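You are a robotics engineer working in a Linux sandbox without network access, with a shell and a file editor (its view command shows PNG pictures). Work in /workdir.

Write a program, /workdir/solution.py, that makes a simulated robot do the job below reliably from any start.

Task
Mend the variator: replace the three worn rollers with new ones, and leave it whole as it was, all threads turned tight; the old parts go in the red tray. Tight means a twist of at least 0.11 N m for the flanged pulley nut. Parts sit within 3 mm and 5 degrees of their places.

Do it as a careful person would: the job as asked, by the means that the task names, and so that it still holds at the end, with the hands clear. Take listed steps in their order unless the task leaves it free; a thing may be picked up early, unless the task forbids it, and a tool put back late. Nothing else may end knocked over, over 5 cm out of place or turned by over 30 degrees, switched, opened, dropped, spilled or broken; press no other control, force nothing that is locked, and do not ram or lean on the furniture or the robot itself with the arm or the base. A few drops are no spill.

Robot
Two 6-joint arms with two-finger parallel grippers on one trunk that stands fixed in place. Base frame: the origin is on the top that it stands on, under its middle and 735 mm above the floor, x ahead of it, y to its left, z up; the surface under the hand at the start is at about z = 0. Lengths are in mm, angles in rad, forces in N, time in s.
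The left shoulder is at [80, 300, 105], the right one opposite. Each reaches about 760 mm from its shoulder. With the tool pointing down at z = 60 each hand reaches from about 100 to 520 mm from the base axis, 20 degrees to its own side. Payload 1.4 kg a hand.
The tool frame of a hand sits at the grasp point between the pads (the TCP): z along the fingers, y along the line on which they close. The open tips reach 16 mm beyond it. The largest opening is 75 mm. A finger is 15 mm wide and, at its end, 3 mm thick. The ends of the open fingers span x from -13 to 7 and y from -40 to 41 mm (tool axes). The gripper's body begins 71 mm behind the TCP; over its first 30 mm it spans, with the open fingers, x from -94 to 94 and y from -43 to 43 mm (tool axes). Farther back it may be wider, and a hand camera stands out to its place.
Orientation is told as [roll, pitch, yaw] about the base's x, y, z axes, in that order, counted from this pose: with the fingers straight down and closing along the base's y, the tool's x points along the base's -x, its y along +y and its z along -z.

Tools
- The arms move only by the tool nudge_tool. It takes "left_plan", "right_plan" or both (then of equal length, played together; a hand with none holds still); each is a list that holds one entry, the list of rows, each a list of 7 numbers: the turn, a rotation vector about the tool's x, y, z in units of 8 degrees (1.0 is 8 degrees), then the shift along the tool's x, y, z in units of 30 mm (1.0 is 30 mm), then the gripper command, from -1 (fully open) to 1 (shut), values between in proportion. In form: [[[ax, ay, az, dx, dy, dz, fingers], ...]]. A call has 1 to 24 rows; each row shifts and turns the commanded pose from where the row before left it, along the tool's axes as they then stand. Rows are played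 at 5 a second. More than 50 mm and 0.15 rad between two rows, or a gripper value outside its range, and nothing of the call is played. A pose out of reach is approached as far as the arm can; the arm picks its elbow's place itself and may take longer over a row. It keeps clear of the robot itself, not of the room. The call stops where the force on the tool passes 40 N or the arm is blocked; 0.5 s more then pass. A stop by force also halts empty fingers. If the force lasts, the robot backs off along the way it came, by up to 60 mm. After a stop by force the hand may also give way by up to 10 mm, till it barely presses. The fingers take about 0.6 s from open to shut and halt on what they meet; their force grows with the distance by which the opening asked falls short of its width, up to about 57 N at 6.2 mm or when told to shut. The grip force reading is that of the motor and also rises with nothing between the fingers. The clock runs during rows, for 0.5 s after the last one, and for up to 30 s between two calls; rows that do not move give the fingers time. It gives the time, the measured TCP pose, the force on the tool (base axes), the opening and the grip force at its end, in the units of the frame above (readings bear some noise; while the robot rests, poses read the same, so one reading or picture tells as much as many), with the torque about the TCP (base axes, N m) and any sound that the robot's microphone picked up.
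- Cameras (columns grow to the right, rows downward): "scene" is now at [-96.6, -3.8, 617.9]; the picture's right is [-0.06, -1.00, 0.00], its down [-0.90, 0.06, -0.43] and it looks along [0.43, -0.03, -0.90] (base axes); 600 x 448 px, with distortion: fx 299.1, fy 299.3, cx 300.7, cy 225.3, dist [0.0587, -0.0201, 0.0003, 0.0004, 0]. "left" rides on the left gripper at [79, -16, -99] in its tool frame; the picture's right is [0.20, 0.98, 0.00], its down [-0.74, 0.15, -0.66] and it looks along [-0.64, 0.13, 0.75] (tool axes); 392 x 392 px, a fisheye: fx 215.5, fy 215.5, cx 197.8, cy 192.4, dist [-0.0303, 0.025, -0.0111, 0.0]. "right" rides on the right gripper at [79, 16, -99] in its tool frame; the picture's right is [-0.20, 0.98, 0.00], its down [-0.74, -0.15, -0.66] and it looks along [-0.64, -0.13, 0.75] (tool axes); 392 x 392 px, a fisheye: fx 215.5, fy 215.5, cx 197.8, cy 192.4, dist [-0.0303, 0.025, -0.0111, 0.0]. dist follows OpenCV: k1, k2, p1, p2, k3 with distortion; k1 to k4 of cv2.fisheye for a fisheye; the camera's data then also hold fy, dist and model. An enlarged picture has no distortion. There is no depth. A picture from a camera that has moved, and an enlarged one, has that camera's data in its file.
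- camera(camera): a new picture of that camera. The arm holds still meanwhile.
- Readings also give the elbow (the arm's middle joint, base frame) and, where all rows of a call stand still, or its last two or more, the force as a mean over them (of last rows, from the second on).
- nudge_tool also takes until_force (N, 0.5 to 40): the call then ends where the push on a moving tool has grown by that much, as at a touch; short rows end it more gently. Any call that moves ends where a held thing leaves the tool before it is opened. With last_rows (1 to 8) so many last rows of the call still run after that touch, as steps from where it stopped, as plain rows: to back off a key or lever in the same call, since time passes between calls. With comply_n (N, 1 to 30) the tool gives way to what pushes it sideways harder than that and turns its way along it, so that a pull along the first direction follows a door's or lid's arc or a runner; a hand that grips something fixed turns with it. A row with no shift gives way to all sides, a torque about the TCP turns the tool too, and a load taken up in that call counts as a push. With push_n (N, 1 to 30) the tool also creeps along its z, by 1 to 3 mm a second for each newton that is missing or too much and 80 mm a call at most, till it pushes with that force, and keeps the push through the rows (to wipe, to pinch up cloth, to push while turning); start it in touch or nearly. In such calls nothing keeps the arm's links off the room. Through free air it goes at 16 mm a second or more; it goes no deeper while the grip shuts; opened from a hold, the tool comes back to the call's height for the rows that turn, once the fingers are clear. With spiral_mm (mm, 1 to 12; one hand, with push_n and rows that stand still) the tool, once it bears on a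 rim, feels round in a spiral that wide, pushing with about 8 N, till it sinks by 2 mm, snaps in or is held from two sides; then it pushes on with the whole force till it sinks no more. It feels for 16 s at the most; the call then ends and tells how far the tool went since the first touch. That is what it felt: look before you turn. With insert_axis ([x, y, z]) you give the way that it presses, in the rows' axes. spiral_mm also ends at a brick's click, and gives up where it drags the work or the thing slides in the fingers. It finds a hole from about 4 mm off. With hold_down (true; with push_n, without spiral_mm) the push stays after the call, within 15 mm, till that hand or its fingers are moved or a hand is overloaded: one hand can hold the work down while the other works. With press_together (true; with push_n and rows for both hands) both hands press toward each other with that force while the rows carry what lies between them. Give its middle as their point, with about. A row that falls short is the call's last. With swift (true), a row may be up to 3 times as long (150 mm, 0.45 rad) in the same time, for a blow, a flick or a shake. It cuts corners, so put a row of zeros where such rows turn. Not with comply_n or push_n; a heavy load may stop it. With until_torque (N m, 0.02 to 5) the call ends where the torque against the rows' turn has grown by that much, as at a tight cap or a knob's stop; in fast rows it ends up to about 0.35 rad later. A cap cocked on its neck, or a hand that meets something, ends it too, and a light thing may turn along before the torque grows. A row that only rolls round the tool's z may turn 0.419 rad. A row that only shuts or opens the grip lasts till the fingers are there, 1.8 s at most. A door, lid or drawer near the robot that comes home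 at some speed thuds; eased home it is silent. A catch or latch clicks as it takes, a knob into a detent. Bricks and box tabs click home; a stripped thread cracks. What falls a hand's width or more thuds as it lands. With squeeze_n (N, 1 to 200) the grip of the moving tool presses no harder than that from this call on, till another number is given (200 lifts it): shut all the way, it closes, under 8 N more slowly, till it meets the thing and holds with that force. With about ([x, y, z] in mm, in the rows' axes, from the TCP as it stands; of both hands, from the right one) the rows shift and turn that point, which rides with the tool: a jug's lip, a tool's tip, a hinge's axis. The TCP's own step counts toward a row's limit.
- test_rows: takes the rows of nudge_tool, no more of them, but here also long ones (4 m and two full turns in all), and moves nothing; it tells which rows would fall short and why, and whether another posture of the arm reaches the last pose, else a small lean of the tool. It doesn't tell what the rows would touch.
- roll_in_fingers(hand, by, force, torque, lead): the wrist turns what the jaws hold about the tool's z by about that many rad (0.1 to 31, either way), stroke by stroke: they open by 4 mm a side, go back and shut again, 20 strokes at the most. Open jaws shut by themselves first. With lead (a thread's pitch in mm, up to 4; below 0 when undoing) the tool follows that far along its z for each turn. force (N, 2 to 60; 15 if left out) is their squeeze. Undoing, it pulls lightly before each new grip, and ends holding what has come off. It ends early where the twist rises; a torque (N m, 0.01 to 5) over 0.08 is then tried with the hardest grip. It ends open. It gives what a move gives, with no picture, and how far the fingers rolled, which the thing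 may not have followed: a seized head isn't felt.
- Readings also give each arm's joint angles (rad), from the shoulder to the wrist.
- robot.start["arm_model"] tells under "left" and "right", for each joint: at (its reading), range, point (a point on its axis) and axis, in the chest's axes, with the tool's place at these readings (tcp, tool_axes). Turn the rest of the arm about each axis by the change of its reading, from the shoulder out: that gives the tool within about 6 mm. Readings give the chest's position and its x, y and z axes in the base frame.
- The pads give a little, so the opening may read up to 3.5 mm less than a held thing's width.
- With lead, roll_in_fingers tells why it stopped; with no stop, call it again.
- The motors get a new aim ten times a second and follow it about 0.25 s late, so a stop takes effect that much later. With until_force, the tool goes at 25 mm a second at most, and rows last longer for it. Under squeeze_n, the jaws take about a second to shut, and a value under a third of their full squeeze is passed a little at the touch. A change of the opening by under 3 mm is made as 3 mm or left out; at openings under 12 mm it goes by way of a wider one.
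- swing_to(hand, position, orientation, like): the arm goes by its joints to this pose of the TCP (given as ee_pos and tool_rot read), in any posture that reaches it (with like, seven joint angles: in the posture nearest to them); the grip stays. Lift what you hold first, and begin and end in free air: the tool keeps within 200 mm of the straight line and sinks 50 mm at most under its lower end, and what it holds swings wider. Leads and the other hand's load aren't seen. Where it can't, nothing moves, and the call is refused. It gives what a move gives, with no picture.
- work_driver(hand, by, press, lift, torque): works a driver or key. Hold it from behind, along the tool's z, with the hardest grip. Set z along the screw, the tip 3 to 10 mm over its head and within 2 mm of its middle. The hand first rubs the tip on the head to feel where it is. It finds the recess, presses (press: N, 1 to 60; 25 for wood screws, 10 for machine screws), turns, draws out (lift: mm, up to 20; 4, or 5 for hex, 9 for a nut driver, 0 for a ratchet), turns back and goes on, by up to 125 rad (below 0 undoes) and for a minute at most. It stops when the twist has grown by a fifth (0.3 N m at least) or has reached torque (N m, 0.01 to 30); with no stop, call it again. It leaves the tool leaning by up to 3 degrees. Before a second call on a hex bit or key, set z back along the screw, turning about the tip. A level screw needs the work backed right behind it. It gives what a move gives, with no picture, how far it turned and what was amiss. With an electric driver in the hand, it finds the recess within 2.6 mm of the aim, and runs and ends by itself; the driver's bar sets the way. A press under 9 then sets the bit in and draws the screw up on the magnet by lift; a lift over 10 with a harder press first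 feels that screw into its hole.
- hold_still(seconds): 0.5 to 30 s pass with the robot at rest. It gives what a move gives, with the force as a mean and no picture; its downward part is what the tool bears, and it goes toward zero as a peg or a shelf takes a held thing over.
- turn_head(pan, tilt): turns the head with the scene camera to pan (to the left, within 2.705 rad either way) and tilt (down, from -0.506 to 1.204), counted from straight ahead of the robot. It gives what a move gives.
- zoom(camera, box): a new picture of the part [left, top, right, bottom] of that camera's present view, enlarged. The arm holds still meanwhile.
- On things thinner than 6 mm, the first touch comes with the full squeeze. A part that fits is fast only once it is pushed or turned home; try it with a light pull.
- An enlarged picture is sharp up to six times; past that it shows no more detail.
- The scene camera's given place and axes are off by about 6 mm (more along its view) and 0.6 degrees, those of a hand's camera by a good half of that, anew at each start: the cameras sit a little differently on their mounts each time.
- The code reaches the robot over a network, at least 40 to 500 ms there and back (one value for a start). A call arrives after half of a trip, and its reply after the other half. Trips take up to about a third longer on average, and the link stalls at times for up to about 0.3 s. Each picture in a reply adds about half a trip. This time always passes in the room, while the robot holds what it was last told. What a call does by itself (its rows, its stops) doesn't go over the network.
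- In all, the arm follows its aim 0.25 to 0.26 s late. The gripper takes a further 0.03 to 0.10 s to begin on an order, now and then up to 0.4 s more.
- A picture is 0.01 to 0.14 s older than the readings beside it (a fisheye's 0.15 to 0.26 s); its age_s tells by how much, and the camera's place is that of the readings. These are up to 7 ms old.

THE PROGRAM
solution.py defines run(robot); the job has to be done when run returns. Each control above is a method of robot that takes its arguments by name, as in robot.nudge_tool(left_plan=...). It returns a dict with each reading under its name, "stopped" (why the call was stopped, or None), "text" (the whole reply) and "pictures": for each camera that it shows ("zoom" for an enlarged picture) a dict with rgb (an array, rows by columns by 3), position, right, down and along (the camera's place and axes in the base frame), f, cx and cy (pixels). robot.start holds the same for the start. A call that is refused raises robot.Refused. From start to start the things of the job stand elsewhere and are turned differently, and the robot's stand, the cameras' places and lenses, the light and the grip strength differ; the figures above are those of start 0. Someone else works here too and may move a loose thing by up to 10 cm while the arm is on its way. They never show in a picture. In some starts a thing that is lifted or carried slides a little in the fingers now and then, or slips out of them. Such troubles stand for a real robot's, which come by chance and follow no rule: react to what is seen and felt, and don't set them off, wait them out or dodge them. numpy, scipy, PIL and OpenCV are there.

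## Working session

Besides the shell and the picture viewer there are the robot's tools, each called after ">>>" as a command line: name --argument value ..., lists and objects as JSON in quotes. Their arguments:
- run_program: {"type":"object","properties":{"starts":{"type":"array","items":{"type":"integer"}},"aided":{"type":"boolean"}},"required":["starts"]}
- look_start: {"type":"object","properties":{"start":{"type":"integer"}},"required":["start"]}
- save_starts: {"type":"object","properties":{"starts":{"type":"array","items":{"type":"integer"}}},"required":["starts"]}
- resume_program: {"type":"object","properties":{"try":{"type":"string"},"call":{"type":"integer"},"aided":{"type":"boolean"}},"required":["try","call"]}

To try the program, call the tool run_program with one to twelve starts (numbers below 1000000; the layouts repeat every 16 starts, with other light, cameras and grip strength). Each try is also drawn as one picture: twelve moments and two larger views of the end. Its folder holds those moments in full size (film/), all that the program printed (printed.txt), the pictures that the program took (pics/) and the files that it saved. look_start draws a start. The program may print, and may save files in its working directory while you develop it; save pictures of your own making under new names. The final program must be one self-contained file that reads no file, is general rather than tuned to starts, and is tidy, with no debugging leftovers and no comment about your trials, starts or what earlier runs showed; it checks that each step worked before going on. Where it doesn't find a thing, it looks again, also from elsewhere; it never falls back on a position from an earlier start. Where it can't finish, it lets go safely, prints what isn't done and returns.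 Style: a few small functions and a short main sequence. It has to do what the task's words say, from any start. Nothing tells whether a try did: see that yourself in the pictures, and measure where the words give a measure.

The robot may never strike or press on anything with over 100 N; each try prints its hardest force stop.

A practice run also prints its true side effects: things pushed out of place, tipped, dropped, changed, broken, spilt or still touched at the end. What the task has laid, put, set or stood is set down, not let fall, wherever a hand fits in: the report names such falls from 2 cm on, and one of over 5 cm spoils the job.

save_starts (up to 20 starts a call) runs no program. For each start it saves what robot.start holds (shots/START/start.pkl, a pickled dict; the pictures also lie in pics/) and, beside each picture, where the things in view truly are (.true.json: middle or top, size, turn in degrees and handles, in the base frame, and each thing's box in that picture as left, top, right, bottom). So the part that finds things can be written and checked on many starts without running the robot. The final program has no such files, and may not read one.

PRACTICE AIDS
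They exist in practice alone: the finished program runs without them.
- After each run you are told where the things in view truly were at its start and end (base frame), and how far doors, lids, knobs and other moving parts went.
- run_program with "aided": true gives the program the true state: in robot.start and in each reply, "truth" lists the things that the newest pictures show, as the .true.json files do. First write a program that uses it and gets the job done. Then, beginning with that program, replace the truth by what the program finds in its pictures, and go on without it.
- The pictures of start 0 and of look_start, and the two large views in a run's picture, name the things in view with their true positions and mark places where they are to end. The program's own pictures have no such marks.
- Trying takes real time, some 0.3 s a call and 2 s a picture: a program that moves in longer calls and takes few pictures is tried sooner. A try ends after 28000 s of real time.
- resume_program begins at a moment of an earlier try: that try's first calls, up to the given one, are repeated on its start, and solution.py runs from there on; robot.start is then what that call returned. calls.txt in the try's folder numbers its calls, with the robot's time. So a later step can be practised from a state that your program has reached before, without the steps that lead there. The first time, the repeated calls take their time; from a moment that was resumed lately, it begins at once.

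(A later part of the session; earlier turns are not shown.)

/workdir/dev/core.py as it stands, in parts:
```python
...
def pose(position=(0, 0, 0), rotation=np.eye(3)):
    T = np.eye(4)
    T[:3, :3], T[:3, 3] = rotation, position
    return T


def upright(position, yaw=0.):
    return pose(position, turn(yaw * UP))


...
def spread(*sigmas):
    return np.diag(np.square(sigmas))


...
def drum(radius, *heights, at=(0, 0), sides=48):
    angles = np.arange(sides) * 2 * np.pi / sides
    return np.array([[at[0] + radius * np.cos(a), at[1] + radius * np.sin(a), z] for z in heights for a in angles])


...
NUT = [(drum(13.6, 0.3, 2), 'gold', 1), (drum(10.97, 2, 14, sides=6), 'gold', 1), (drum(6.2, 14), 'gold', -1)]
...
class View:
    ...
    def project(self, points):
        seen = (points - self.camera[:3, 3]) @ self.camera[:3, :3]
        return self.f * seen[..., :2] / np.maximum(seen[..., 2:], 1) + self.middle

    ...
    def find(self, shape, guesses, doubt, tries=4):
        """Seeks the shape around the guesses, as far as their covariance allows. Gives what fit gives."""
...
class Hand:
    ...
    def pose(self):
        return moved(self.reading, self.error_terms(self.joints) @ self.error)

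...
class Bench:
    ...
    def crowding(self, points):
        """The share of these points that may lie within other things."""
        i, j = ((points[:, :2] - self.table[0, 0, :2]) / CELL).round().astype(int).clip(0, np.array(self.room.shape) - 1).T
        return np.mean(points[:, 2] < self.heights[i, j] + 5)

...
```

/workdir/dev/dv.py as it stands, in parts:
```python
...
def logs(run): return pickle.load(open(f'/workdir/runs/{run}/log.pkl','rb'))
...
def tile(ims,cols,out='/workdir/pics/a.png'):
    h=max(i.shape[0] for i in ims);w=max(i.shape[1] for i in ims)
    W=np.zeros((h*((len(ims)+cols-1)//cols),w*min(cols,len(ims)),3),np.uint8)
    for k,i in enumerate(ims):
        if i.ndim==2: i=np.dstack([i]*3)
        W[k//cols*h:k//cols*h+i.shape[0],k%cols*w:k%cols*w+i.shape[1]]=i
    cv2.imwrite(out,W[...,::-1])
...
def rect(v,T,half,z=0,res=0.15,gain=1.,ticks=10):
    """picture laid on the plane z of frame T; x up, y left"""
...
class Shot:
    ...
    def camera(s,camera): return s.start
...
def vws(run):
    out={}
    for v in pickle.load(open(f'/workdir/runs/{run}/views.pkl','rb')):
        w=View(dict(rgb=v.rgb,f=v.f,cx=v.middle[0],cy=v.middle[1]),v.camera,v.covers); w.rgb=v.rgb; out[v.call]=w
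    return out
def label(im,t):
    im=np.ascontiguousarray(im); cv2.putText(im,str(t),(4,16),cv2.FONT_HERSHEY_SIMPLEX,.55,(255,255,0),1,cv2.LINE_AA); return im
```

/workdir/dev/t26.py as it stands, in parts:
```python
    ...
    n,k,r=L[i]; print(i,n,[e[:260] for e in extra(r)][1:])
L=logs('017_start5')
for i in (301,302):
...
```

```bash
cd /workdir/dev && cat > t27.py <<'E'
from dv import *
import glob,sys
for run in sorted(glob.glob('/workdir/runs/01[78]*')):
    run=run.split('/')[-1]; L=logs(run); last={}
    for i,(n,k,r) in enumerate(L):
        T=r.get('truth') or []
        for t in T:
            if any(w in t['name'] for w in('roller','ramp','pulley')) and 'cradle' not in t['name'] or 'centre' not in t: continue
            c=np.array(t['centre']); same=[u for u in T if u['name']==t['name']]
            if 'head nut' in t['name'] or 'washer' in t['name']: continue
            key=t['name']
            if key in last and (np.abs(c-last[key][1]).max()>1.5 or abs(t['yaw']-last[key][2])>1.5): print(run,key,last[key],'->',i,c,t['yaw'],t.get('tilt'))
            last[key]=(i,c,t['yaw'])
L=logs('018_start9'); print([ (t['name'],t.get('foot_top_z'),t.get('size')) for t in L[0][2]['truth'] if 'plug' in t['name'] or 'peg' in t['name']])
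E
python3 t27.py | cut -c1-200; grep "#323 \|#325 " ../runs/018_start3/dbg.txt | cut -c1-120
```

```text
017_start1 black fin damper (7, array([185., 310.,  16.]), -90.0) -> 7 [185. 355.  16.] -90.0 0
017_start1 black fin damper (7, array([185., 355.,  16.]), -90.0) -> 8 [185. 310.  16.] -90.0 0
017_start1 black fin damper (8, array([185., 310.,  16.]), -90.0) -> 8 [185. 355.  16.] -90.0 0
017_start1 black fin damper (8, array([185., 355.,  16.]), -90.0) -> 9 [185. 310.  16.] -90.0 0
017_start1 black fin damper (9, array([185., 310.,  16.]), -90.0) -> 9 [185. 355.  16.] -90.0 0
017_start1 black fin damper (9, array([185., 355.,  16.]), -90.0) -> 10 [185. 310.  16.] -90.0 0
017_start1 black fin damper (10, array([185., 310.,  16.]), -90.0) -> 10 [185. 355.  16.] -90.0 0
017_start1 black fin damper (10, array([185., 355.,  16.]), -90.0) -> 11 [185. 310.  16.] -90.0 0
017_start1 black fin damper (11, array([185., 310.,  16.]), -90.0) -> 11 [185. 355.  16.] -90.0 0
017_start1 black fin damper (11, array([185., 355.,  16.]), -90.0) -> 12 [185. 310.  16.] -90.0 0
017_start1 black fin damper (12, array([185., 310.,  16.]), -90.0) -> 12 [185. 355.  16.] -90.0 0
017_start1 black fin damper (12, array([185., 355.,  16.]), -90.0) -> 13 [185. 310.  16.] -90.0 0
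017_start1 black fin damper (13, array([185., 310.,  16.]), -90.0) -> 13 [185. 355.  16.] -90.0 0
017_start1 black fin damper (13, array([185., 355.,  16.]), -90.0) -> 14 [185. 310.  16.] -90.0 0
017_start1 black fin damper (14, array([185., 310.,  16.]), -90.0) -> 14 [185. 355.  16.] -90.0 0
017_start1 black fin damper (14, array([185., 355.,  16.]), -90.0) -> 15 [185. 310.  16.] -90.0 0
017_start1 black fin damper (15, array([185., 310.,  16.]), -90.0) -> 15 [185. 355.  16.] -90.0 0
017_start1 black fin damper (15, array([185., 355.,  16.]), -90.0) -> 16 [185. 310.  16.] -90.0 0
017_start1 black fin damper (16, array([185., 310.,  16.]), -90.0) -> 16 [185. 355.  16.] -90.0 0
017_start1 black fin damper (16, array([185., 355.,  16.]), -90.0) -> 17 [185. 310.  16.] -90.0 0
017_start1 black fin damper (17, array([185., 310.,  16.]), -90.0) -> 17 [185. 355.  16.] -90.0 0
017_start1 black fin damper (17, array([185., 355.,  16.]), -90.0) -> 18 [185. 310.  16.] -90.0 0
017_start1 black fin damper (18, array([185., 310.,  16.]), -90.0) -> 18 [185. 355.  16.] -90.0 0
017_start1 black fin damper (18, array([185., 355.,  16.]), -90.0) -> 19 [185. 310.  16.] -90.0 0
017_start1 black fin damper (19, array([185., 310.,  16.]), -90.0) -> 19 [185. 355.  16.] -90.0 0
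017_start1 black fin damper (19, array([185., 355.,  16.]), -90.0) -> 20 [185. 310.  16.] -90.0 0
017_start1 black fin damper (20, array([185., 310.,  16.]), -90.0) -> 20 [185. 355.  16.] -90.0 0
017_start1 black fin damper (20, array([185., 355.,  16.]), -90.0) -> 21 [185. 310.  16.] -90.0 0
017_start1 black fin damper (21, array([185., 310.,  16.]), -90.0) -> 21 [185. 355.  16.] -90.0 0
017_start1 black fin damper (21, array([185., 355.,  16.]), -90.0) -> 22 [185. 310.  16.] -90.0 0
017_start1 black fin damper (22, array([185., 310.,  16.]), -90.0) -> 22 [185. 355.  16.] -90.0 0
017_start1 black fin damper (22, array([185., 355.,  16.]), -90.0) -> 23 [185. 310.  16.] -90.0 0
017_start1 black fin damper (23, array([185., 310.,  16.]), -90.0) -> 23 [185. 355.  16.] -90.0 0
017_start1 black fin damper (23, array([185., 355.,  16.]), -90.0) -> 24 [185. 310.  16.] -90.0 0
017_start1 black fin damper (24, array([185., 310.,  16.]), -90.0) -> 24 [185. 355.  16.] -90.0 0
017_start1 black fin damper (24, array([185., 355.,  16.]), -90.0) -> 25 [185. 310.  16.] -90.0 0
017_start1 black fin damper (25, array([185., 310.,  16.]), -90.0) -> 25 [185. 355.  16.] -90.0 0
017_start1 black fin damper (25, array([185., 355.,  16.]), -90.0) -> 26 [185. 310.  16.] -90.0 0
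017_start1 black fin damper (26, array([185., 310.,  16.]), -90.0) -> 26 [185. 355.  16.] -90.0 0
017_start1 black fin damper (26, array([185., 355.,  16.]), -90.0) -> 27 [185. 310.  16.] -90.0 0
017_start1 black fin damper (27, array([185., 310.,  16.]), -90.0) -> 27 [185. 355.  16.] -90.0 0
017_start1 black fin damper (27, array([185., 355.,  16.]), -90.0) -> 28 [185. 310.  16.] -90.0 0
017_start1 black fin damper (28, array([185., 310.,  16.]), -90.0) -> 28 [185. 355.  16.] -90.0 0
017_start1 black fin damper (28, array([185., 355.,  16.]), -90.0) -> 29 [185. 310.  16.] -90.0 0
017_start1 black fin damper (29, array([185., 310.,  16.]), -90.0) -> 29 [185. 355.  16.] -90.0 0
017_start1 black fin damper (29, array([185., 355.,  16.]), -90.0) -> 30 [185. 310.  16.] -90.0 0
017_start1 black fin damper (30, array([185., 310.,  16.]), -90.0) -> 30 [185. 355.  16.] -90.0 0
017_start1 black fin damper (30, array([185., 355.,  16.]), -90.0) -> 31 [185. 310.  16.] -90.0 0
017_start1 black fin damper (31, array([185., 310.,  16.]), -90.0) -> 31 [185. 355.  16.] -90.0 0
017_start1 black fin damper (31, array([185., 355.,  16.]), -90.0) -> 32 [185. 310.  16.] -90.0 0
017_start1 black fin damper (32, array([185., 310.,  16.]), -90.0) -> 32 [185. 355.  16.] -90.0 0
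017_start1 black fin damper (32, array([185., 355.,  16.]), -90.0) -> 33 [185. 310.  16.] -90.0 0
017_start1 black fin damper (33, array([185., 310.,  16.]), -90.0) -> 33 [185. 355.  16.] -90.0 0
017_start1 black fin damper (33, array([185., 355.,  16.]), -90.0) -> 34 [185. 310.  16.] -90.0 0
017_start1 black fin damper (34, array([185., 310.,  16.]), -90.0) -> 34 [185. 355.  16.] -90.0 0
017_start1 black fin damper (34, array([185., 355.,  16.]), -90.0) -> 35 [185. 310.  16.] -90.0 0
017_start1 black fin damper (35, array([185., 310.,  16.]), -90.0) -> 35 [185. 355.  16.] -90.0 0
017_start1 black fin damper (35, array([185., 355.,  16.]), -90.0) -> 36 [185. 310.  16.] -90.0 0
017_start1 black fin damper (36, array([185., 310.,  16.]), -90.0) -> 36 [185. 355.  16.] -90.0 0
017_start1 black fin damper (36, array([185., 355.,  16.]), -90.0) -> 37 [185. 310.  16.] -90.0 0
017_start1 black fin damper (37, array([185., 310.,  16.]), -90.0) -> 37 [185. 355.  16.] -90.0 0
017_start1 black fin damper (37, array([185., 355.,  16.]), -90.0) -> 38 [185. 310.  16.] -90.0 0
017_start1 black fin damper (38, array([185., 310.,  16.]), -90.0) -> 38 [185. 355.  16.] -90.0 0
017_start1 black fin damper (38, array([185., 355.,  16.]), -90.0) -> 39 [185. 310.  16.] -90.0 0
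017_start1 black fin damper (39, array([185., 310.,  16.]), -90.0) -> 39 [185. 355.  16.] -90.0 0
017_start1 black fin damper (39, array([185., 355.,  16.]), -90.0) -> 40 [185. 310.  16.] -90.0 0
017_start1 black fin damper (40, array([185., 310.,  16.]), -90.0) -> 40 [185. 355.  16.] -90.0 0
017_start1 black fin damper (40, array([185., 355.,  16.]), -90.0) -> 41 [185. 310.  16.] -90.0 0
017_start1 black fin damper (41, array([185., 310.,  16.]), -90.0) -> 41 [185. 355.  16.] -90.0 0
017_start1 black fin damper (41, array([185., 355.,  16.]), -90.0) -> 42 [185. 310.  16.] -90.0 0
017_start1 black fin damper (42, array([185., 310.,  16.]), -90.0) -> 42 [185. 355.  16.] -90.0 0
017_start1 black fin damper (42, array([185., 355.,  16.]), -90.0) -> 43 [185. 310.  16.] -90.0 0
017_start1 black fin damper (43, array([185., 310.,  16.]), -90.0) -> 43 [185. 355.  16.] -90.0 0
017_start1 black fin damper (43, array([185., 355.,  16.]), -90.0) -> 44 [185. 310.  16.] -90.0 0
017_start1 black fin damper (44, array([185., 310.,  16.]), -90.0) -> 44 [185. 355.  16.] -90.0 0
017_start1 black fin damper (44, array([185., 355.,  16.]), -90.0) -> 45 [185. 310.  16.] -90.0 0
017_start1 black fin damper (45, array([185., 310.,  16.]), -90.0) -> 45 [185. 355.  16.] -90.0 0
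017_start1 black fin damper (45, array([185., 355.,  16.]), -90.0) -> 46 [185. 310.  16.] -90.0 0
017_start1 black fin damper (46, array([185., 310.,  16.]), -90.0) -> 46 [185. 355.  16.] -90.0 0
017_start1 black fin damper (46, array([185., 355.,  16.]), -90.0) -> 47 [185. 310.  16.] -90.0 0
017_start1 black fin damper (47, array([185., 310.,  16.]), -90.0) -> 47 [185. 355.  16.] -90.0 0
017_start1 black fin damper (47, array([185., 355.,  16.]), -90.0) -> 48 [185. 310.  16.] -90.0 0
017_start1 black fin damper (48, array([185., 310.,  16.]), -90.0) -> 48 [185. 355.  16.] -90.0 0
017_start1 black fin damper (48, array([185., 355.,  16.]), -90.0) -> 49 [185. 310.  16.] -90.0 0
017_start1 black fin damper (49, array([185., 310.,  16.]), -90.0) -> 49 [185. 355.  16.] -90.0 0
017_start1 black fin damper (49, array([185., 355.,  16.]), -90.0) -> 50 [185. 310.  16.] -90.0 0
017_start1 black fin damper (50, array([185., 310.,  16.]), -90.0) -> 50 [185. 355.  16.] -90.0 0
017_start1 black fin damper (50, array([185., 355.,  16.]), -90.0) -> 51 [185. 310.  16.] -90.0 0
017_start1 black fin damper (51, array([185., 310.,  16.]), -90.0) -> 51 [185. 355.  16.] -90.0 0
017_start1 black fin damper (51, array([185., 355.,  16.]), -90.0) -> 52 [185. 310.  16.] -90.0 0
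017_start1 black fin damper (52, array([185., 310.,  16.]), -90.0) -> 52 [185. 355.  16.] -90.0 0
017_start1 black fin damper (52, array([185., 355.,  16.]), -90.0) -> 53 [185. 310.  16.] -90.0 0
017_start1 black fin damper (53, array([185., 310.,  16.]), -90.0) -> 53 [185. 355.  16.] -90.0 0
017_start1 black fin damper (53, array([185., 355.,  16.]), -90.0) -> 54 [185. 310.  16.] -90.0 0
017_start1 black fin damper (54, array([185., 310.,  16.]), -90.0) -> 54 [185. 355.  16.] -90.0 0
017_start1 black fin damper (54, array([185., 355.,  16.]), -90.0) -> 55 [185. 310.  16.] -90.0 0
017_start1 black fin damper (55, array([185., 310.,  16.]), -90.0) -> 55 [185. 355.  16.] -90.0 0
017_start1 black fin damper (55, array([185., 355.,  16.]), -90.0) -> 56 [185. 310.  16.] -90.0 0
017_start1 black fin damper (56, array([185., 310.,  16.]), -90.0) -> 56 [185. 355.  16.] -90.0 0
017_start1 black fin damper (56, array([185., 355.,  16.]), -90.0) -> 57 [185. 310.  16.] -90.0 0
017_start1 black fin damper (57, array([185., 310.,  16.]), -90.0) -> 57 [185. 355.  16.] -90.0 0
017_start1 black fin damper (57, array([185., 355.,  16.]), -90.0) -> 58 [185. 310.  16.] -90.0 0
017_start1 black fin damper (58, array([185., 310.,  16.]), -90.0) -> 58 [185. 355.  16.] -90.0 0
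017_start1 black fin damper (58, array([185., 355.,  16.]), -90.0) -> 59 [185. 310.  16.] -90.0 0
017_start1 black fin damper (59, array([185., 310.,  16.]), -90.0) -> 59 [185. 355.  16.] -90.0 0
017_start1 black fin damper (59, array([185., 355.,  16.]), -90.0) -> 60 [185. 310.  16.] -90.0 0
017_start1 black fin damper (60, array([185., 310.,  16.]), -90.0) -> 60 [185. 355.  16.] -90.0 0
017_start1 black fin damper (60, array([185., 355.,  16.]), -90.0) -> 61 [185. 310.  16.] -90.0 0
017_start1 black fin damper (61, array([185., 310.,  16.]), -90.0) -> 61 [185. 355.  16.] -90.0 0
017_start1 black fin damper (61, array([185., 355.,  16.]), -90.0) -> 62 [185. 310.  16.] -90.0 0
017_start1 black fin damper (62, array([185., 310.,  16.]), -90.0) -> 62 [185. 355.  16.] -90.0 0
017_start1 black fin damper (62, array([185., 355.,  16.]), -90.0) -> 63 [185. 310.  16.] -90.0 0
017_start1 black fin damper (63, array([185., 310.,  16.]), -90.0) -> 63 [185. 355.  16.] -90.0 0
017_start1 black fin damper (63, array([185., 355.,  16.]), -90.0) -> 64 [185. 310.  16.] -90.0 0
017_start1 black fin damper (64, array([185., 310.,  16.]), -90.0) -> 64 [185. 355.  16.] -90.0 0
017_start1 black fin damper (64, array([185., 355.,  16.]), -90.0) -> 65 [185. 310.  16.] -90.0 0
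017_start1 black fin damper (65, array([185., 310.,  16.]), -90.0) -> 65 [185. 355.  16.] -90.0 0
017_start1 black fin damper (65, array([185., 355.,  16.]), -90.0) -> 66 [185. 310.  16.] -90.0 0
017_start1 black fin damper (66, array([185., 310.,  16.]), -90.0) -> 66 [185. 355.  16.] -90.0 0
017_start1 black fin damper (66, array([185., 355.,  16.]), -90.0) -> 67 [185. 310.  16.] -90.0 0
017_start1 black fin damper (67, array([185., 310.,  16.]), -90.0) -> 67 [185. 355.  16.] -90.0 0
017_start1 black fin damper (67, array([185., 355.,  16.]), -90.0) -> 68 [185. 310.  16.] -90.0 0
017_start1 black fin damper (68, array([185., 310.,  16.]), -90.0) -> 68 [185. 355.  16.] -90.0 0
017_start1 black fin damper (68, array([185., 355.,  16.]), -90.0) -> 69 [185. 310.  16.] -90.0 0
017_start1 black fin damper (69, array([185., 310.,  16.]), -90.0) -> 69 [185. 355.  16.] -90.0 0
017_start1 black fin damper (69, array([185., 355.,  16.]), -90.0) -> 70 [185. 310.  16.] -90.0 0
017_start1 black fin damper (70, array([185., 310.,  16.]), -90.0) -> 70 [185. 355.  16.] -90.0 0
017_start1 black fin damper (70, array([185., 355.,  16.]), -90.0) -> 71 [185. 310.  16.] -90.0 0
017_start1 black fin damper (71, array([185., 310.,  16.]), -90.0) -> 71 [185. 355.  16.] -90.0 0
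017_start1 black fin damper (71, array([185., 355.,  16.]), -90.0) -> 72 [185. 310.  16.] -90.0 0
017_start1 black fin damper (72, array([185., 310.,  16.]), -90.0) -> 72 [185. 355.  16.] -90.0 0
017_start1 black fin damper (72, array([185., 355.,  16.]), -90.0) -> 73 [185. 310.  16.] -90.0 0
017_start1 black fin damper (73, array([185., 310.,  16.]), -90.0) -> 73 [185. 355.  16.] -90.0 0
017_start1 black fin damper (73, array([185., 355.,  16.]), -90.0) -> 74 [185. 310.  16.] -90.0 0
017_start1 black fin damper (74, array([185., 310.,  16.]), -90.0) -> 74 [185. 355.  16.] -90.0 0
017_start1 black fin damper (74, array([185., 355.,  16.]), -90.0) -> 75 [185. 310.  16.] -90.0 0
017_start1 black fin damper (75, array([185., 310.,  16.]), -90.0) -> 75 [185. 355.  16.] -90.0 0
017_start1 black fin damper (75, array([185., 355.,  16.]), -90.0) -> 76 [185. 310.  16.] -90.0 0
017_start1 black fin damper (76, array([185., 310.,  16.]), -90.0) -> 76 [185. 355.  16.] -90.0 0
017_start1 black fin damper (76, array([185., 355.,  16.]), -90.0) -> 77 [185. 310.  16.] -90.0 0
017_start1 black fin damper (77, array([185., 310.,  16.]), -90.0) -> 77 [185. 355.  16.] -90.0 0
017_start1 black fin damper (77, array([185., 355.,  16.]), -90.0) -> 78 [185. 310.  16.] -90.0 0
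017_start1 black fin damper (78, array([185., 310.,  16.]), -90.0) -> 78 [185. 355.  16.] -90.0 0
017_start1 black fin damper (78, array([185., 355.,  16.]), -90.0) -> 79 [185. 310.  16.] -90.0 0
017_start1 black fin damper (79, array([185., 310.,  16.]), -90.0) -> 79 [185. 355.  16.] -90.0 0
017_start1 black fin damper (79, array([185., 355.,  16.]), -90.0) -> 80 [185. 310.  16.] -90.0 0
017_start1 black fin damper (80, array([185., 310.,  16.]), -90.0) -> 80 [185. 355.  16.] -90.0 0
017_start1 black fin damper (80, array([185., 355.,  16.]), -90.0) -> 81 [185. 310.  16.] -90.0 0
017_start1 black fin damper (81, array([185., 310.,  16.]), -90.0) -> 81 [185. 355.  16.] -90.0 0
017_start1 black fin damper (81, array([185., 355.,  16.]), -90.0) -> 82 [185. 310.  16.] -90.0 0
017_start1 black fin damper (82, array([185., 310.,  16.]), -90.0) -> 82 [185. 355.  16.] -90.0 0
017_start1 black fin damper (82, array([185., 355.,  16.]), -90.0) -> 83 [185. 310.  16.] -90.0 0
017_start1 black fin damper (83, array([185., 310.,  16.]), -90.0) -> 83 [185. 355.  16.] -90.0 0
017_start1 black fin damper (83, array([185., 355.,  16.]), -90.0) -> 84 [185. 310.  16.] -90.0 0
< truncated lines 155-2045 >
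...([185., 355.,  16.]), -90.0) -> 345 [185. 310.  16.] -90.0 0
018_start7 black fin damper (345, array([185., 310.,  16.]), -90.0) -> 345 [185. 355.  16.] -90.0 0
018_start7 black fin damper (345, array([185., 355.,  16.]), -90.0) -> 346 [185. 310.  16.] -90.0 0
018_start7 black fin damper (346, array([185., 310.,  16.]), -90.0) -> 346 [185. 355.  16.] -90.0 0
018_start7 black fin damper (346, array([185., 355.,  16.]), -90.0) -> 347 [185. 310.  16.] -90.0 0
018_start7 black fin damper (347, array([185., 310.,  16.]), -90.0) -> 347 [185. 355.  16.] -90.0 0
018_start7 black fin damper (347, array([185., 355.,  16.]), -90.0) -> 348 [185. 310.  16.] -90.0 0
018_start7 black fin damper (348, array([185., 310.,  16.]), -90.0) -> 348 [185. 355.  16.] -90.0 0
018_start7 black fin damper (348, array([185., 355.,  16.]), -90.0) -> 349 [185. 310.  16.] -90.0 0
018_start7 black fin damper (349, array([185., 310.,  16.]), -90.0) -> 349 [185. 355.  16.] -90.0 0
018_start7 black fin damper (349, array([185., 355.,  16.]), -90.0) -> 350 [185. 310.  16.] -90.0 0
018_start7 black fin damper (350, array([185., 310.,  16.]), -90.0) -> 350 [185. 355.  16.] -90.0 0
018_start7 black fin damper (350, array([185., 355.,  16.]), -90.0) -> 351 [185. 310.  16.] -90.0 0
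018_start7 black fin damper (351, array([185., 310.,  16.]), -90.0) -> 351 [185. 355.  16.] -90.0 0
018_start7 black fin damper (351, array([185., 355.,  16.]), -90.0) -> 352 [185. 310.  16.] -90.0 0
018_start7 black fin damper (352, array([185., 310.,  16.]), -90.0) -> 352 [185. 355.  16.] -90.0 0
018_start7 black fin damper (352, array([185., 355.,  16.]), -90.0) -> 353 [185. 310.  16.] -90.0 0
018_start7 black fin damper (353, array([185., 310.,  16.]), -90.0) -> 353 [185. 355.  16.] -90.0 0
018_start7 black fin damper (353, array([185., 355.,  16.]), -90.0) -> 354 [185. 310.  16.] -90.0 0
018_start7 black fin damper (354, array([185., 310.,  16.]), -90.0) -> 354 [185. 355.  16.] -90.0 0
018_start7 black fin damper (354, array([185., 355.,  16.]), -90.0) -> 355 [185. 310.  16.] -90.0 0
018_start7 black fin damper (355, array([185., 310.,  16.]), -90.0) -> 355 [185. 355.  16.] -90.0 0
018_start7 black fin damper (355, array([185., 355.,  16.]), -90.0) -> 356 [185. 310.  16.] -90.0 0
018_start7 black fin damper (356, array([185., 310.,  16.]), -90.0) -> 356 [185. 355.  16.] -90.0 0
018_start7 black fin damper (356, array([185., 355.,  16.]), -90.0) -> 357 [185. 310.  16.] -90.0 0
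018_start7 black fin damper (357, array([185., 310.,  16.]), -90.0) -> 357 [185. 355.  16.] -90.0 0
018_start7 black fin damper (357, array([185., 355.,  16.]), -90.0) -> 358 [185. 310.  16.] -90.0 0
018_start7 black fin damper (358, array([185., 310.,  16.]), -90.0) -> 358 [185. 355.  16.] -90.0 0
018_start7 black fin damper (358, array([185., 355.,  16.]), -90.0) -> 359 [185. 310.  16.] -90.0 0
018_start7 black fin damper (359, array([185., 310.,  16.]), -90.0) -> 359 [185. 355.  16.] -90.0 0
018_start7 black fin damper (359, array([185., 355.,  16.]), -90.0) -> 360 [185. 310.  16.] -90.0 0
018_start7 black fin damper (360, array([185., 310.,  16.]), -90.0) -> 360 [185. 355.  16.] -90.0 0
018_start7 black fin damper (360, array([185., 355.,  16.]), -90.0) -> 361 [185. 310.  16.] -90.0 0
018_start7 black fin damper (361, array([185., 310.,  16.]), -90.0) -> 361 [185. 355.  16.] -90.0 0
018_start7 black fin damper (361, array([185., 355.,  16.]), -90.0) -> 362 [185. 310.  16.] -90.0 0
018_start7 black fin damper (362, array([185., 310.,  16.]), -90.0) -> 362 [185. 355.  16.] -90.0 0
018_start7 black fin damper (362, array([185., 355.,  16.]), -90.0) -> 363 [185. 310.  16.] -90.0 0
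018_start7 black fin damper (363, array([185., 310.,  16.]), -90.0) -> 363 [185. 355.  16.] -90.0 0
018_start7 black fin damper (363, array([185., 355.,  16.]), -90.0) -> 364 [185. 310.  16.] -90.0 0
018_start7 black fin damper (364, array([185., 310.,  16.]), -90.0) -> 364 [185. 355.  16.] -90.0 0
018_start7 black fin damper (364, array([185., 355.,  16.]), -90.0) -> 365 [185. 310.  16.] -90.0 0
018_start7 black fin damper (365, array([185., 310.,  16.]), -90.0) -> 365 [185. 355.  16.] -90.0 0
018_start7 black fin damper (365, array([185., 355.,  16.]), -90.0) -> 366 [185. 310.  16.] -90.0 0
018_start7 black fin damper (366, array([185., 310.,  16.]), -90.0) -> 366 [185. 355.  16.] -90.0 0
018_start7 black fin damper (366, array([185., 355.,  16.]), -90.0) -> 367 [185. 310.  16.] -90.0 0
018_start7 black fin damper (367, array([185., 310.,  16.]), -90.0) -> 367 [185. 355.  16.] -90.0 0
018_start7 black fin damper (367, array([185., 355.,  16.]), -90.0) -> 368 [185. 310.  16.] -90.0 0
018_start7 black fin damper (368, array([185., 310.,  16.]), -90.0) -> 368 [185. 355.  16.] -90.0 0
018_start7 black fin damper (368, array([185., 355.,  16.]), -90.0) -> 369 [185. 310.  16.] -90.0 0
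018_start7 black fin damper (369, array([185., 310.,  16.]), -90.0) -> 369 [185. 355.  16.] -90.0 0
018_start7 black fin damper (369, array([185., 355.,  16.]), -90.0) -> 370 [185. 310.  16.] -90.0 0
018_start7 black fin damper (370, array([185., 310.,  16.]), -90.0) -> 370 [185. 355.  16.] -90.0 0
018_start7 black fin damper (370, array([185., 355.,  16.]), -90.0) -> 371 [185. 310.  16.] -90.0 0
018_start7 black fin damper (371, array([185., 310.,  16.]), -90.0) -> 371 [185. 355.  16.] -90.0 0
018_start7 black fin damper (371, array([185., 355.,  16.]), -90.0) -> 372 [185. 310.  16.] -90.0 0
018_start7 black fin damper (372, array([185., 310.,  16.]), -90.0) -> 372 [185. 355.  16.] -90.0 0
018_start7 black fin damper (372, array([185., 355.,  16.]), -90.0) -> 373 [185. 310.  16.] -90.0 0
018_start7 black fin damper (373, array([185., 310.,  16.]), -90.0) -> 373 [185. 355.  16.] -90.0 0
018_start7 black fin damper (373, array([185., 355.,  16.]), -90.0) -> 374 [185. 310.  16.] -90.0 0
018_start7 black fin damper (374, array([185., 310.,  16.]), -90.0) -> 374 [185. 355.  16.] -90.0 0
018_start7 black fin damper (374, array([185., 355.,  16.]), -90.0) -> 375 [185. 310.  16.] -90.0 0
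018_start7 black fin damper (375, array([185., 310.,  16.]), -90.0) -> 375 [185. 355.  16.] -90.0 0
018_start7 black fin damper (375, array([185., 355.,  16.]), -90.0) -> 376 [185. 310.  16.] -90.0 0
018_start7 black fin damper (376, array([185., 310.,  16.]), -90.0) -> 376 [185. 355.  16.] -90.0 0
018_start7 black fin damper (376, array([185., 355.,  16.]), -90.0) -> 377 [185. 310.  16.] -90.0 0
018_start7 black fin damper (377, array([185., 310.,  16.]), -90.0) -> 377 [185. 355.  16.] -90.0 0
018_start7 black fin damper (377, array([185., 355.,  16.]), -90.0) -> 378 [185. 310.  16.] -90.0 0
018_start7 black fin damper (378, array([185., 310.,  16.]), -90.0) -> 378 [185. 355.  16.] -90.0 0
018_start7 black fin damper (378, array([185., 355.,  16.]), -90.0) -> 379 [185. 310.  16.] -90.0 0
018_start7 black fin damper (379, array([185., 310.,  16.]), -90.0) -> 379 [185. 355.  16.] -90.0 0
018_start7 black fin damper (379, array([185., 355.,  16.]), -90.0) -> 380 [185. 310.  16.] -90.0 0
018_start7 black fin damper (380, array([185., 310.,  16.]), -90.0) -> 380 [185. 355.  16.] -90.0 0
018_start7 black fin damper (380, array([185., 355.,  16.]), -90.0) -> 381 [185. 310.  16.] -90.0 0
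018_start7 black fin damper (381, array([185., 310.,  16.]), -90.0) -> 381 [185. 355.  16.] -90.0 0
018_start7 black fin damper (381, array([185., 355.,  16.]), -90.0) -> 382 [185. 310.  16.] -90.0 0
018_start7 black fin damper (382, array([185., 310.,  16.]), -90.0) -> 382 [185. 355.  16.] -90.0 0
018_start7 black fin damper (382, array([185., 355.,  16.]), -90.0) -> 383 [185. 310.  16.] -90.0 0
018_start7 black fin damper (383, array([185., 310.,  16.]), -90.0) -> 383 [185. 355.  16.] -90.0 0
018_start7 black fin damper (383, array([185., 355.,  16.]), -90.0) -> 384 [185. 310.  16.] -90.0 0
018_start7 black fin damper (384, array([185., 310.,  16.]), -90.0) -> 384 [185. 355.  16.] -90.0 0
018_start7 black fin damper (384, array([185., 355.,  16.]), -90.0) -> 385 [185. 310.  16.] -90.0 0
018_start7 black fin damper (385, array([185., 310.,  16.]), -90.0) -> 385 [185. 355.  16.] -90.0 0
018_start7 black fin damper (385, array([185., 355.,  16.]), -90.0) -> 386 [185. 310.  16.] -90.0 0
018_start7 black fin damper (386, array([185., 310.,  16.]), -90.0) -> 386 [185. 355.  16.] -90.0 0
018_start7 black fin damper (386, array([185., 355.,  16.]), -90.0) -> 387 [185. 310.  16.] -90.0 0
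018_start7 black fin damper (387, array([185., 310.,  16.]), -90.0) -> 387 [185. 355.  16.] -90.0 0
018_start7 black fin damper (387, array([185., 355.,  16.]), -90.0) -> 388 [185. 310.  16.] -90.0 0
018_start7 black fin damper (388, array([185., 310.,  16.]), -90.0) -> 388 [185. 355.  16.] -90.0 0
018_start7 black fin damper (388, array([185., 355.,  16.]), -90.0) -> 389 [185. 310.  16.] -90.0 0
018_start7 black fin damper (389, array([185., 310.,  16.]), -90.0) -> 389 [185. 355.  16.] -90.0 0
018_start7 black fin damper (389, array([185., 355.,  16.]), -90.0) -> 390 [185. 310.  16.] -90.0 0
018_start7 black fin damper (390, array([185., 310.,  16.]), -90.0) -> 390 [185. 355.  16.] -90.0 0
018_start7 black fin damper (390, array([185., 355.,  16.]), -90.0) -> 391 [185. 310.  16.] -90.0 0
018_start7 black fin damper (391, array([185., 310.,  16.]), -90.0) -> 391 [185. 355.  16.] -90.0 0
018_start7 black fin damper (391, array([185., 355.,  16.]), -90.0) -> 392 [185. 310.  16.] -90.0 0
018_start7 black fin damper (392, array([185., 310.,  16.]), -90.0) -> 392 [185. 355.  16.] -90.0 0
018_start7 black fin damper (392, array([185., 355.,  16.]), -90.0) -> 393 [185. 310.  16.] -90.0 0
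018_start7 black fin damper (393, array([185., 310.,  16.]), -90.0) -> 393 [185. 355.  16.] -90.0 0
018_start7 black fin damper (393, array([185., 355.,  16.]), -90.0) -> 394 [185. 310.  16.] -90.0 0
018_start7 black fin damper (394, array([185., 310.,  16.]), -90.0) -> 394 [185. 355.  16.] -90.0 0
018_start7 black fin damper (394, array([185., 355.,  16.]), -90.0) -> 395 [185. 310.  16.] -90.0 0
018_start7 black fin damper (395, array([185., 310.,  16.]), -90.0) -> 395 [185. 355.  16.] -90.0 0
018_start7 black fin damper (395, array([185., 355.,  16.]), -90.0) -> 396 [185. 310.  16.] -90.0 0
018_start7 black fin damper (396, array([185., 310.,  16.]), -90.0) -> 396 [185. 355.  16.] -90.0 0
018_start7 black fin damper (396, array([185., 355.,  16.]), -90.0) -> 397 [185. 310.  16.] -90.0 0
018_start7 black fin damper (397, array([185., 310.,  16.]), -90.0) -> 397 [185. 355.  16.] -90.0 0
018_start7 black fin damper (397, array([185., 355.,  16.]), -90.0) -> 398 [185. 310.  16.] -90.0 0
018_start7 black fin damper (398, array([185., 310.,  16.]), -90.0) -> 398 [185. 355.  16.] -90.0 0
018_start7 black fin damper (398, array([185., 355.,  16.]), -90.0) -> 399 [185. 310.  16.] -90.0 0
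018_start7 black fin damper (399, array([185., 310.,  16.]), -90.0) -> 399 [185. 355.  16.] -90.0 0
018_start7 black fin damper (399, array([185., 355.,  16.]), -90.0) -> 400 [185. 310.  16.] -90.0 0
018_start7 black fin damper (400, array([185., 310.,  16.]), -90.0) -> 400 [185. 355.  16.] -90.0 0
018_start7 black fin damper (400, array([185., 355.,  16.]), -90.0) -> 401 [185. 310.  16.] -90.0 0
018_start7 black fin damper (401, array([185., 310.,  16.]), -90.0) -> 401 [185. 355.  16.] -90.0 0
018_start7 black fin damper (401, array([185., 355.,  16.]), -90.0) -> 402 [185. 310.  16.] -90.0 0
018_start7 black fin damper (402, array([185., 310.,  16.]), -90.0) -> 402 [185. 355.  16.] -90.0 0
018_start7 black fin damper (402, array([185., 355.,  16.]), -90.0) -> 403 [185. 310.  16.] -90.0 0
018_start7 black fin damper (403, array([185., 310.,  16.]), -90.0) -> 403 [185. 355.  16.] -90.0 0
018_start7 black fin damper (403, array([185., 355.,  16.]), -90.0) -> 404 [185. 310.  16.] -90.0 0
018_start7 black fin damper (404, array([185., 310.,  16.]), -90.0) -> 404 [185. 355.  16.] -90.0 0
018_start7 black fin damper (404, array([185., 355.,  16.]), -90.0) -> 405 [185. 310.  16.] -90.0 0
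018_start7 black fin damper (405, array([185., 310.,  16.]), -90.0) -> 405 [185. 355.  16.] -90.0 0
018_start7 black fin damper (405, array([185., 355.,  16.]), -90.0) -> 406 [185. 310.  16.] -90.0 0
018_start7 black fin damper (406, array([185., 310.,  16.]), -90.0) -> 406 [185. 355.  16.] -90.0 0
018_start9 black fin damper (103, array([185., 310.,  16.]), -90.0) -> 103 [185. 355.  16.] -90.0 0
018_start9 black fin damper (103, array([185., 355.,  16.]), -90.0) -> 104 [185. 310.  16.] -90.0 0
018_start9 black fin damper (104, array([185., 310.,  16.]), -90.0) -> 104 [185. 355.  16.] -90.0 0
018_start9 black fin damper (104, array([185., 355.,  16.]), -90.0) -> 105 [185. 310.  16.] -90.0 0
018_start9 black fin damper (111, array([185., 310.,  16.]), -90.0) -> 111 [185. 355.  16.] -90.0 0
018_start9 black fin damper (111, array([185., 355.,  16.]), -90.0) -> 112 [185. 310.  16.] -90.0 0
018_start9 black fin damper (120, array([185., 310.,  16.]), -90.0) -> 120 [185. 355.  16.] -90.0 0
018_start9 black fin damper (120, array([185., 355.,  16.]), -90.0) -> 121 [185. 310.  16.] -90.0 0
018_start9 black fin damper (121, array([185., 310.,  16.]), -90.0) -> 121 [185. 355.  16.] -90.0 0
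018_start9 black fin damper (121, array([185., 355.,  16.]), -90.0) -> 122 [185. 310.  16.] -90.0 0
018_start9 black fin damper (122, array([185., 310.,  16.]), -90.0) -> 122 [185. 355.  16.] -90.0 0
018_start9 black fin damper (122, array([185., 355.,  16.]), -90.0) -> 123 [185. 310.  16.] -90.0 0
018_start9 black fin damper (123, array([185., 310.,  16.]), -90.0) -> 123 [185. 355.  16.] -90.0 0
018_start9 black fin damper (123, array([185., 355.,  16.]), -90.0) -> 124 [185. 310.  16.] -90.0 0
018_start9 black fin damper (124, array([185., 310.,  16.]), -90.0) -> 124 [185. 355.  16.] -90.0 0
018_start9 black fin damper (124, array([185., 355.,  16.]), -90.0) -> 125 [185. 310.  16.] -90.0 0
018_start9 black fin damper (125, array([185., 310.,  16.]), -90.0) -> 125 [185. 355.  16.] -90.0 0
018_start9 black fin damper (125, array([185., 355.,  16.]), -90.0) -> 126 [185. 310.  16.] -90.0 0
018_start9 black fin damper (126, array([185., 310.,  16.]), -90.0) -> 126 [185. 355.  16.] -90.0 0
018_start9 black fin damper (126, array([185., 355.,  16.]), -90.0) -> 127 [185. 310.  16.] -90.0 0
018_start9 black fin damper (127, array([185., 310.,  16.]), -90.0) -> 127 [185. 355.  16.] -90.0 0
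018_start9 black fin damper (127, array([185., 355.,  16.]), -90.0) -> 193 [185. 310.  16.] -90.0 0
018_start9 black fin damper (224, array([185., 310.,  16.]), -90.0) -> 225 [184. 312.  16.] -90.0 0
[('new spark plug', [4.0, 74.0], [21.0, 24.0, 70.0]), ('red plug boot', [16.0, 63.0], [44.0, 20.0, 47.0]), ('wooden peg board', [0.0, 30.0], [200.0, 190.0, 30.0])]
      #323 t620 l tip[395.1 292.  105.4] rpy[-0.4  0.3 -0.3] F[-2. -1. -1.] Tz0.01 w0.0  18  
```

```bash
cd /workdir/dev && python3 - <<'E'
from dv import *
V=vws('017_start13'); ks=[k for k in V if 305<k<350]; print(ks)
W=vws('018_start9')
g=lambda v:np.clip(v.rgb*min(2.,230/np.percentile(v.rgb,99)),0,255).astype(np.uint8)
ims=[label(g(V[k]),k) for k in (311,315,329) if k in V]+[label(g(V[ks[-3]]),ks[-3])]
ims+=[label(g(W[243]),243),label(rect(W[241],pose((0,0,0)),98,0,0.5),'mast z0'),label(g(W[400]),400),label(g(W[451]),451)]
tile(ims,4)
E
```

```text
[308, 310, 315, 320, 323, 329, 334, 337, 342, 344, 345, 347]Traceback (most recent call last):
  File "<stdin>", line 6, in <module>
KeyError: 243
```

View /workdir/pics/a.png

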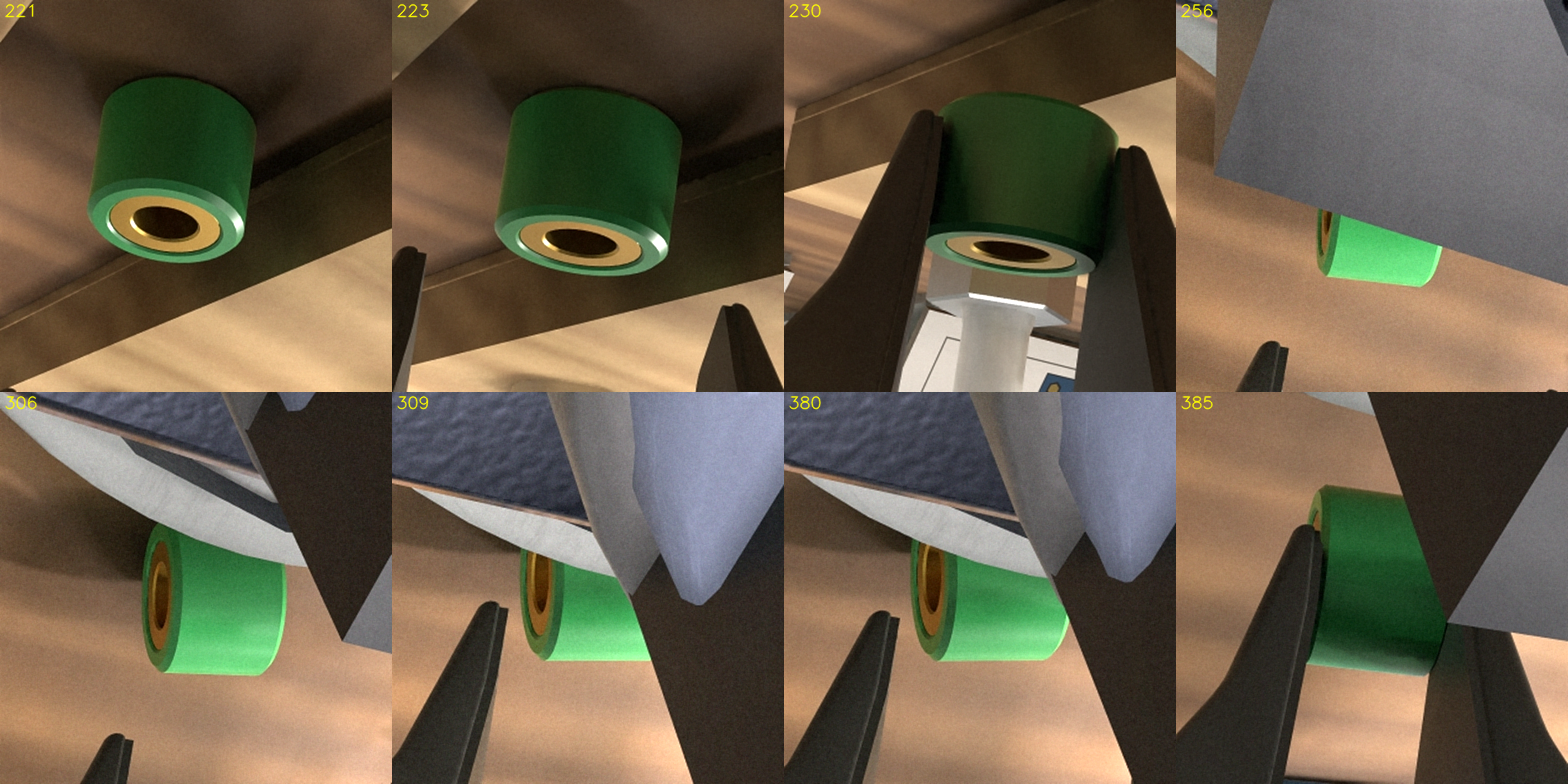

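```bash
cd /workdir
cd dev && rm -f ../pics/a.png && python3 - <<'E' 2>&1 | head -20
from dv import *
V=vws('017_start13'); W=vws('018_start9')
g=lambda v:np.clip(v.rgb*min(2.,230/np.percentile(v.rgb,99)),0,255).astype(np.uint8)
nx=lambda W,k:W[min(j for j in W if j>=k)]
ims=[label(g(V[k]),k) for k in (310,315,344,347)]
def mast(v):
    im=g(v).copy()
    for r,z,c in((20,0,(255,0,0)),(20,40,(255,0,0)),(20,80,(255,0,0)),(20,150,(255,0,0)),(20,300,(255,0,0)),(45,0,(0,255,255)),(45,10,(0,255,0))):
        for u in v.project(drum(r,z)): cv2.circle(im,(int(u[0]),int(u[1])),1,c,-1)
    return im
ims+=[mast(nx(W,243)),mast(nx(W,241))[-392:,100:492]]
L=logs('018_start9'); hs=[k for k in W if W[k].rgb.shape[1]==392 and abs(W[k].camera[0,3])<150 and W[k].f<600]; print(hs[:20])
ims+=[mast(W[k]) for k in hs[:2]]
tile(ims,4)
E
```

```text
[5, 8, 132, 137, 387, 390]
```

View /workdir/pics/a.png

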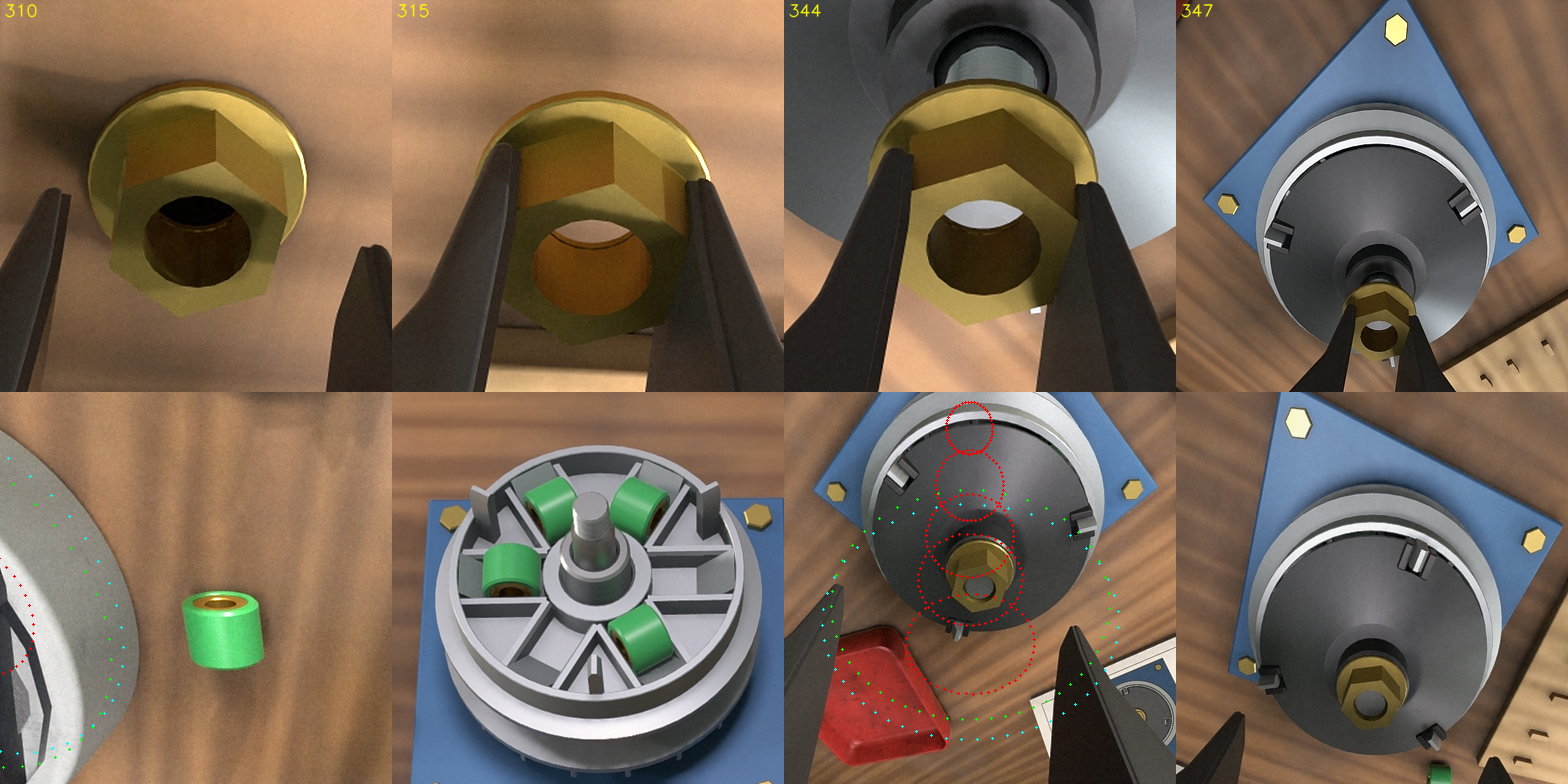

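```bash
cd /workdir
cd dev && cat > t28.py <<'E'
from dv import *
import re,glob
def recol(v):
    r,g,b=cv2.GaussianBlur(v.rgb.astype(np.float32),(0,0),.7).transpose(2,0,1); l=(r+g+b)/3
    v.colours['brass']=130*(g-b)/(l+20); v.colours['steel']=b-1.6*r
N2=[(drum(13.6,0.3,2),'brass',1),(drum(10.97,2,14,sides=6),'brass',1),(drum(6.2,14),'light',0)]
N3=[(drum(13.6,0.3,1.7),'brass',1),(drum(10.97,2,14,sides=6),'light',0),(drum(10.97,14,sides=6),'light',0),(drum(6.2,14),'light',0)]
N4=[(drum(13.6,0.3,1.7),'brass',1),(drum(10.97,2,14,sides=6),'light',0),(drum(6.2,14),'light',0)]
res={}
for run in ['017_start1','017_start2','017_start5','017_start13','018_start7','018_start14']:
    V=vws(run); txt=open(f'/workdir/runs/{run}/dbg.txt').read(); txt=txt[txt.index('> put_on_nut'):]
    for n,m in enumerate(list(re.finditer(r'locate #(\d+) met (\S+) at \[(.*?)\] z \[(.*?)\] yaw (\S+)',txt))[-16:]):
        v=V[int(m[1])]; recol(v); T=upright(np.array(m[3].split(),float),np.radians(float(m[5])))
        kind='table' if T[2,3]<10 else 'heldlow' if T[2,3]<60 else 'heldhigh' if T[2,3]>112 else 'shaft'
        for name,S in(('old',NUT),('N2',N2),('N3',N3),('N4',N4)):
            F,_,met=v.find(S,[T],spread(1.5,1.5,1.5,.05,.05,.05))
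            res.setdefault((kind,name),[]).append([met,np.degrees(np.arccos(F[2,2])),*(F[:3,3]-T[:3,3])])
for k in sorted(res): a=np.array(res[k]); print(k,len(a),'met',a[:,0].min().round(2),a[:,0].mean().round(2),'tilt',a[:,1].mean().round(1),a[:,1].max().round(1),'dz',a[:,4].mean().round(2),a[:,4].std().round(2))
E
python3 t28.py | head -30
```

```text
('heldhigh', 'N2') 6 met 0.82 0.89 tilt 1.3 2.8 dz -0.17 0.42
('heldhigh', 'N3') 6 met 0.88 0.89 tilt 1.1 2.5 dz 0.05 0.48
('heldhigh', 'N4') 6 met 0.83 0.87 tilt 1.4 3.0 dz 0.12 0.49
('heldhigh', 'old') 6 met 0.49 0.58 tilt 1.4 3.3 dz 0.04 0.12
('heldlow', 'N2') 6 met 0.78 0.84 tilt 1.0 1.8 dz 0.37 0.46
('heldlow', 'N3') 6 met 0.79 0.88 tilt 0.6 1.0 dz 0.47 0.48
('heldlow', 'N4') 6 met 0.81 0.88 tilt 1.0 1.3 dz 0.5 0.51
('heldlow', 'old') 6 met 0.15 0.31 tilt 2.0 5.3 dz -0.15 0.58
('shaft', 'N2') 30 met 0.71 0.74 tilt 0.7 0.9 dz 0.49 0.16
('shaft', 'N3') 30 met 0.79 0.84 tilt 0.2 0.6 dz 0.41 0.06
('shaft', 'N4') 30 met 0.79 0.85 tilt 0.5 0.7 dz 0.44 0.05
('shaft', 'old') 30 met 0.59 0.62 tilt 0.8 1.1 dz -0.01 0.01
('table', 'N2') 18 met 0.64 0.81 tilt 0.8 1.2 dz 0.7 0.36
('table', 'N3') 18 met 0.76 0.88 tilt 0.5 0.8 dz 0.55 0.28
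('table', 'N4') 18 met 0.76 0.87 tilt 0.6 1.1 dz 0.61 0.29
('table', 'old') 18 met 0.59 0.69 tilt 0.8 1.2 dz 0.06 0.24
```

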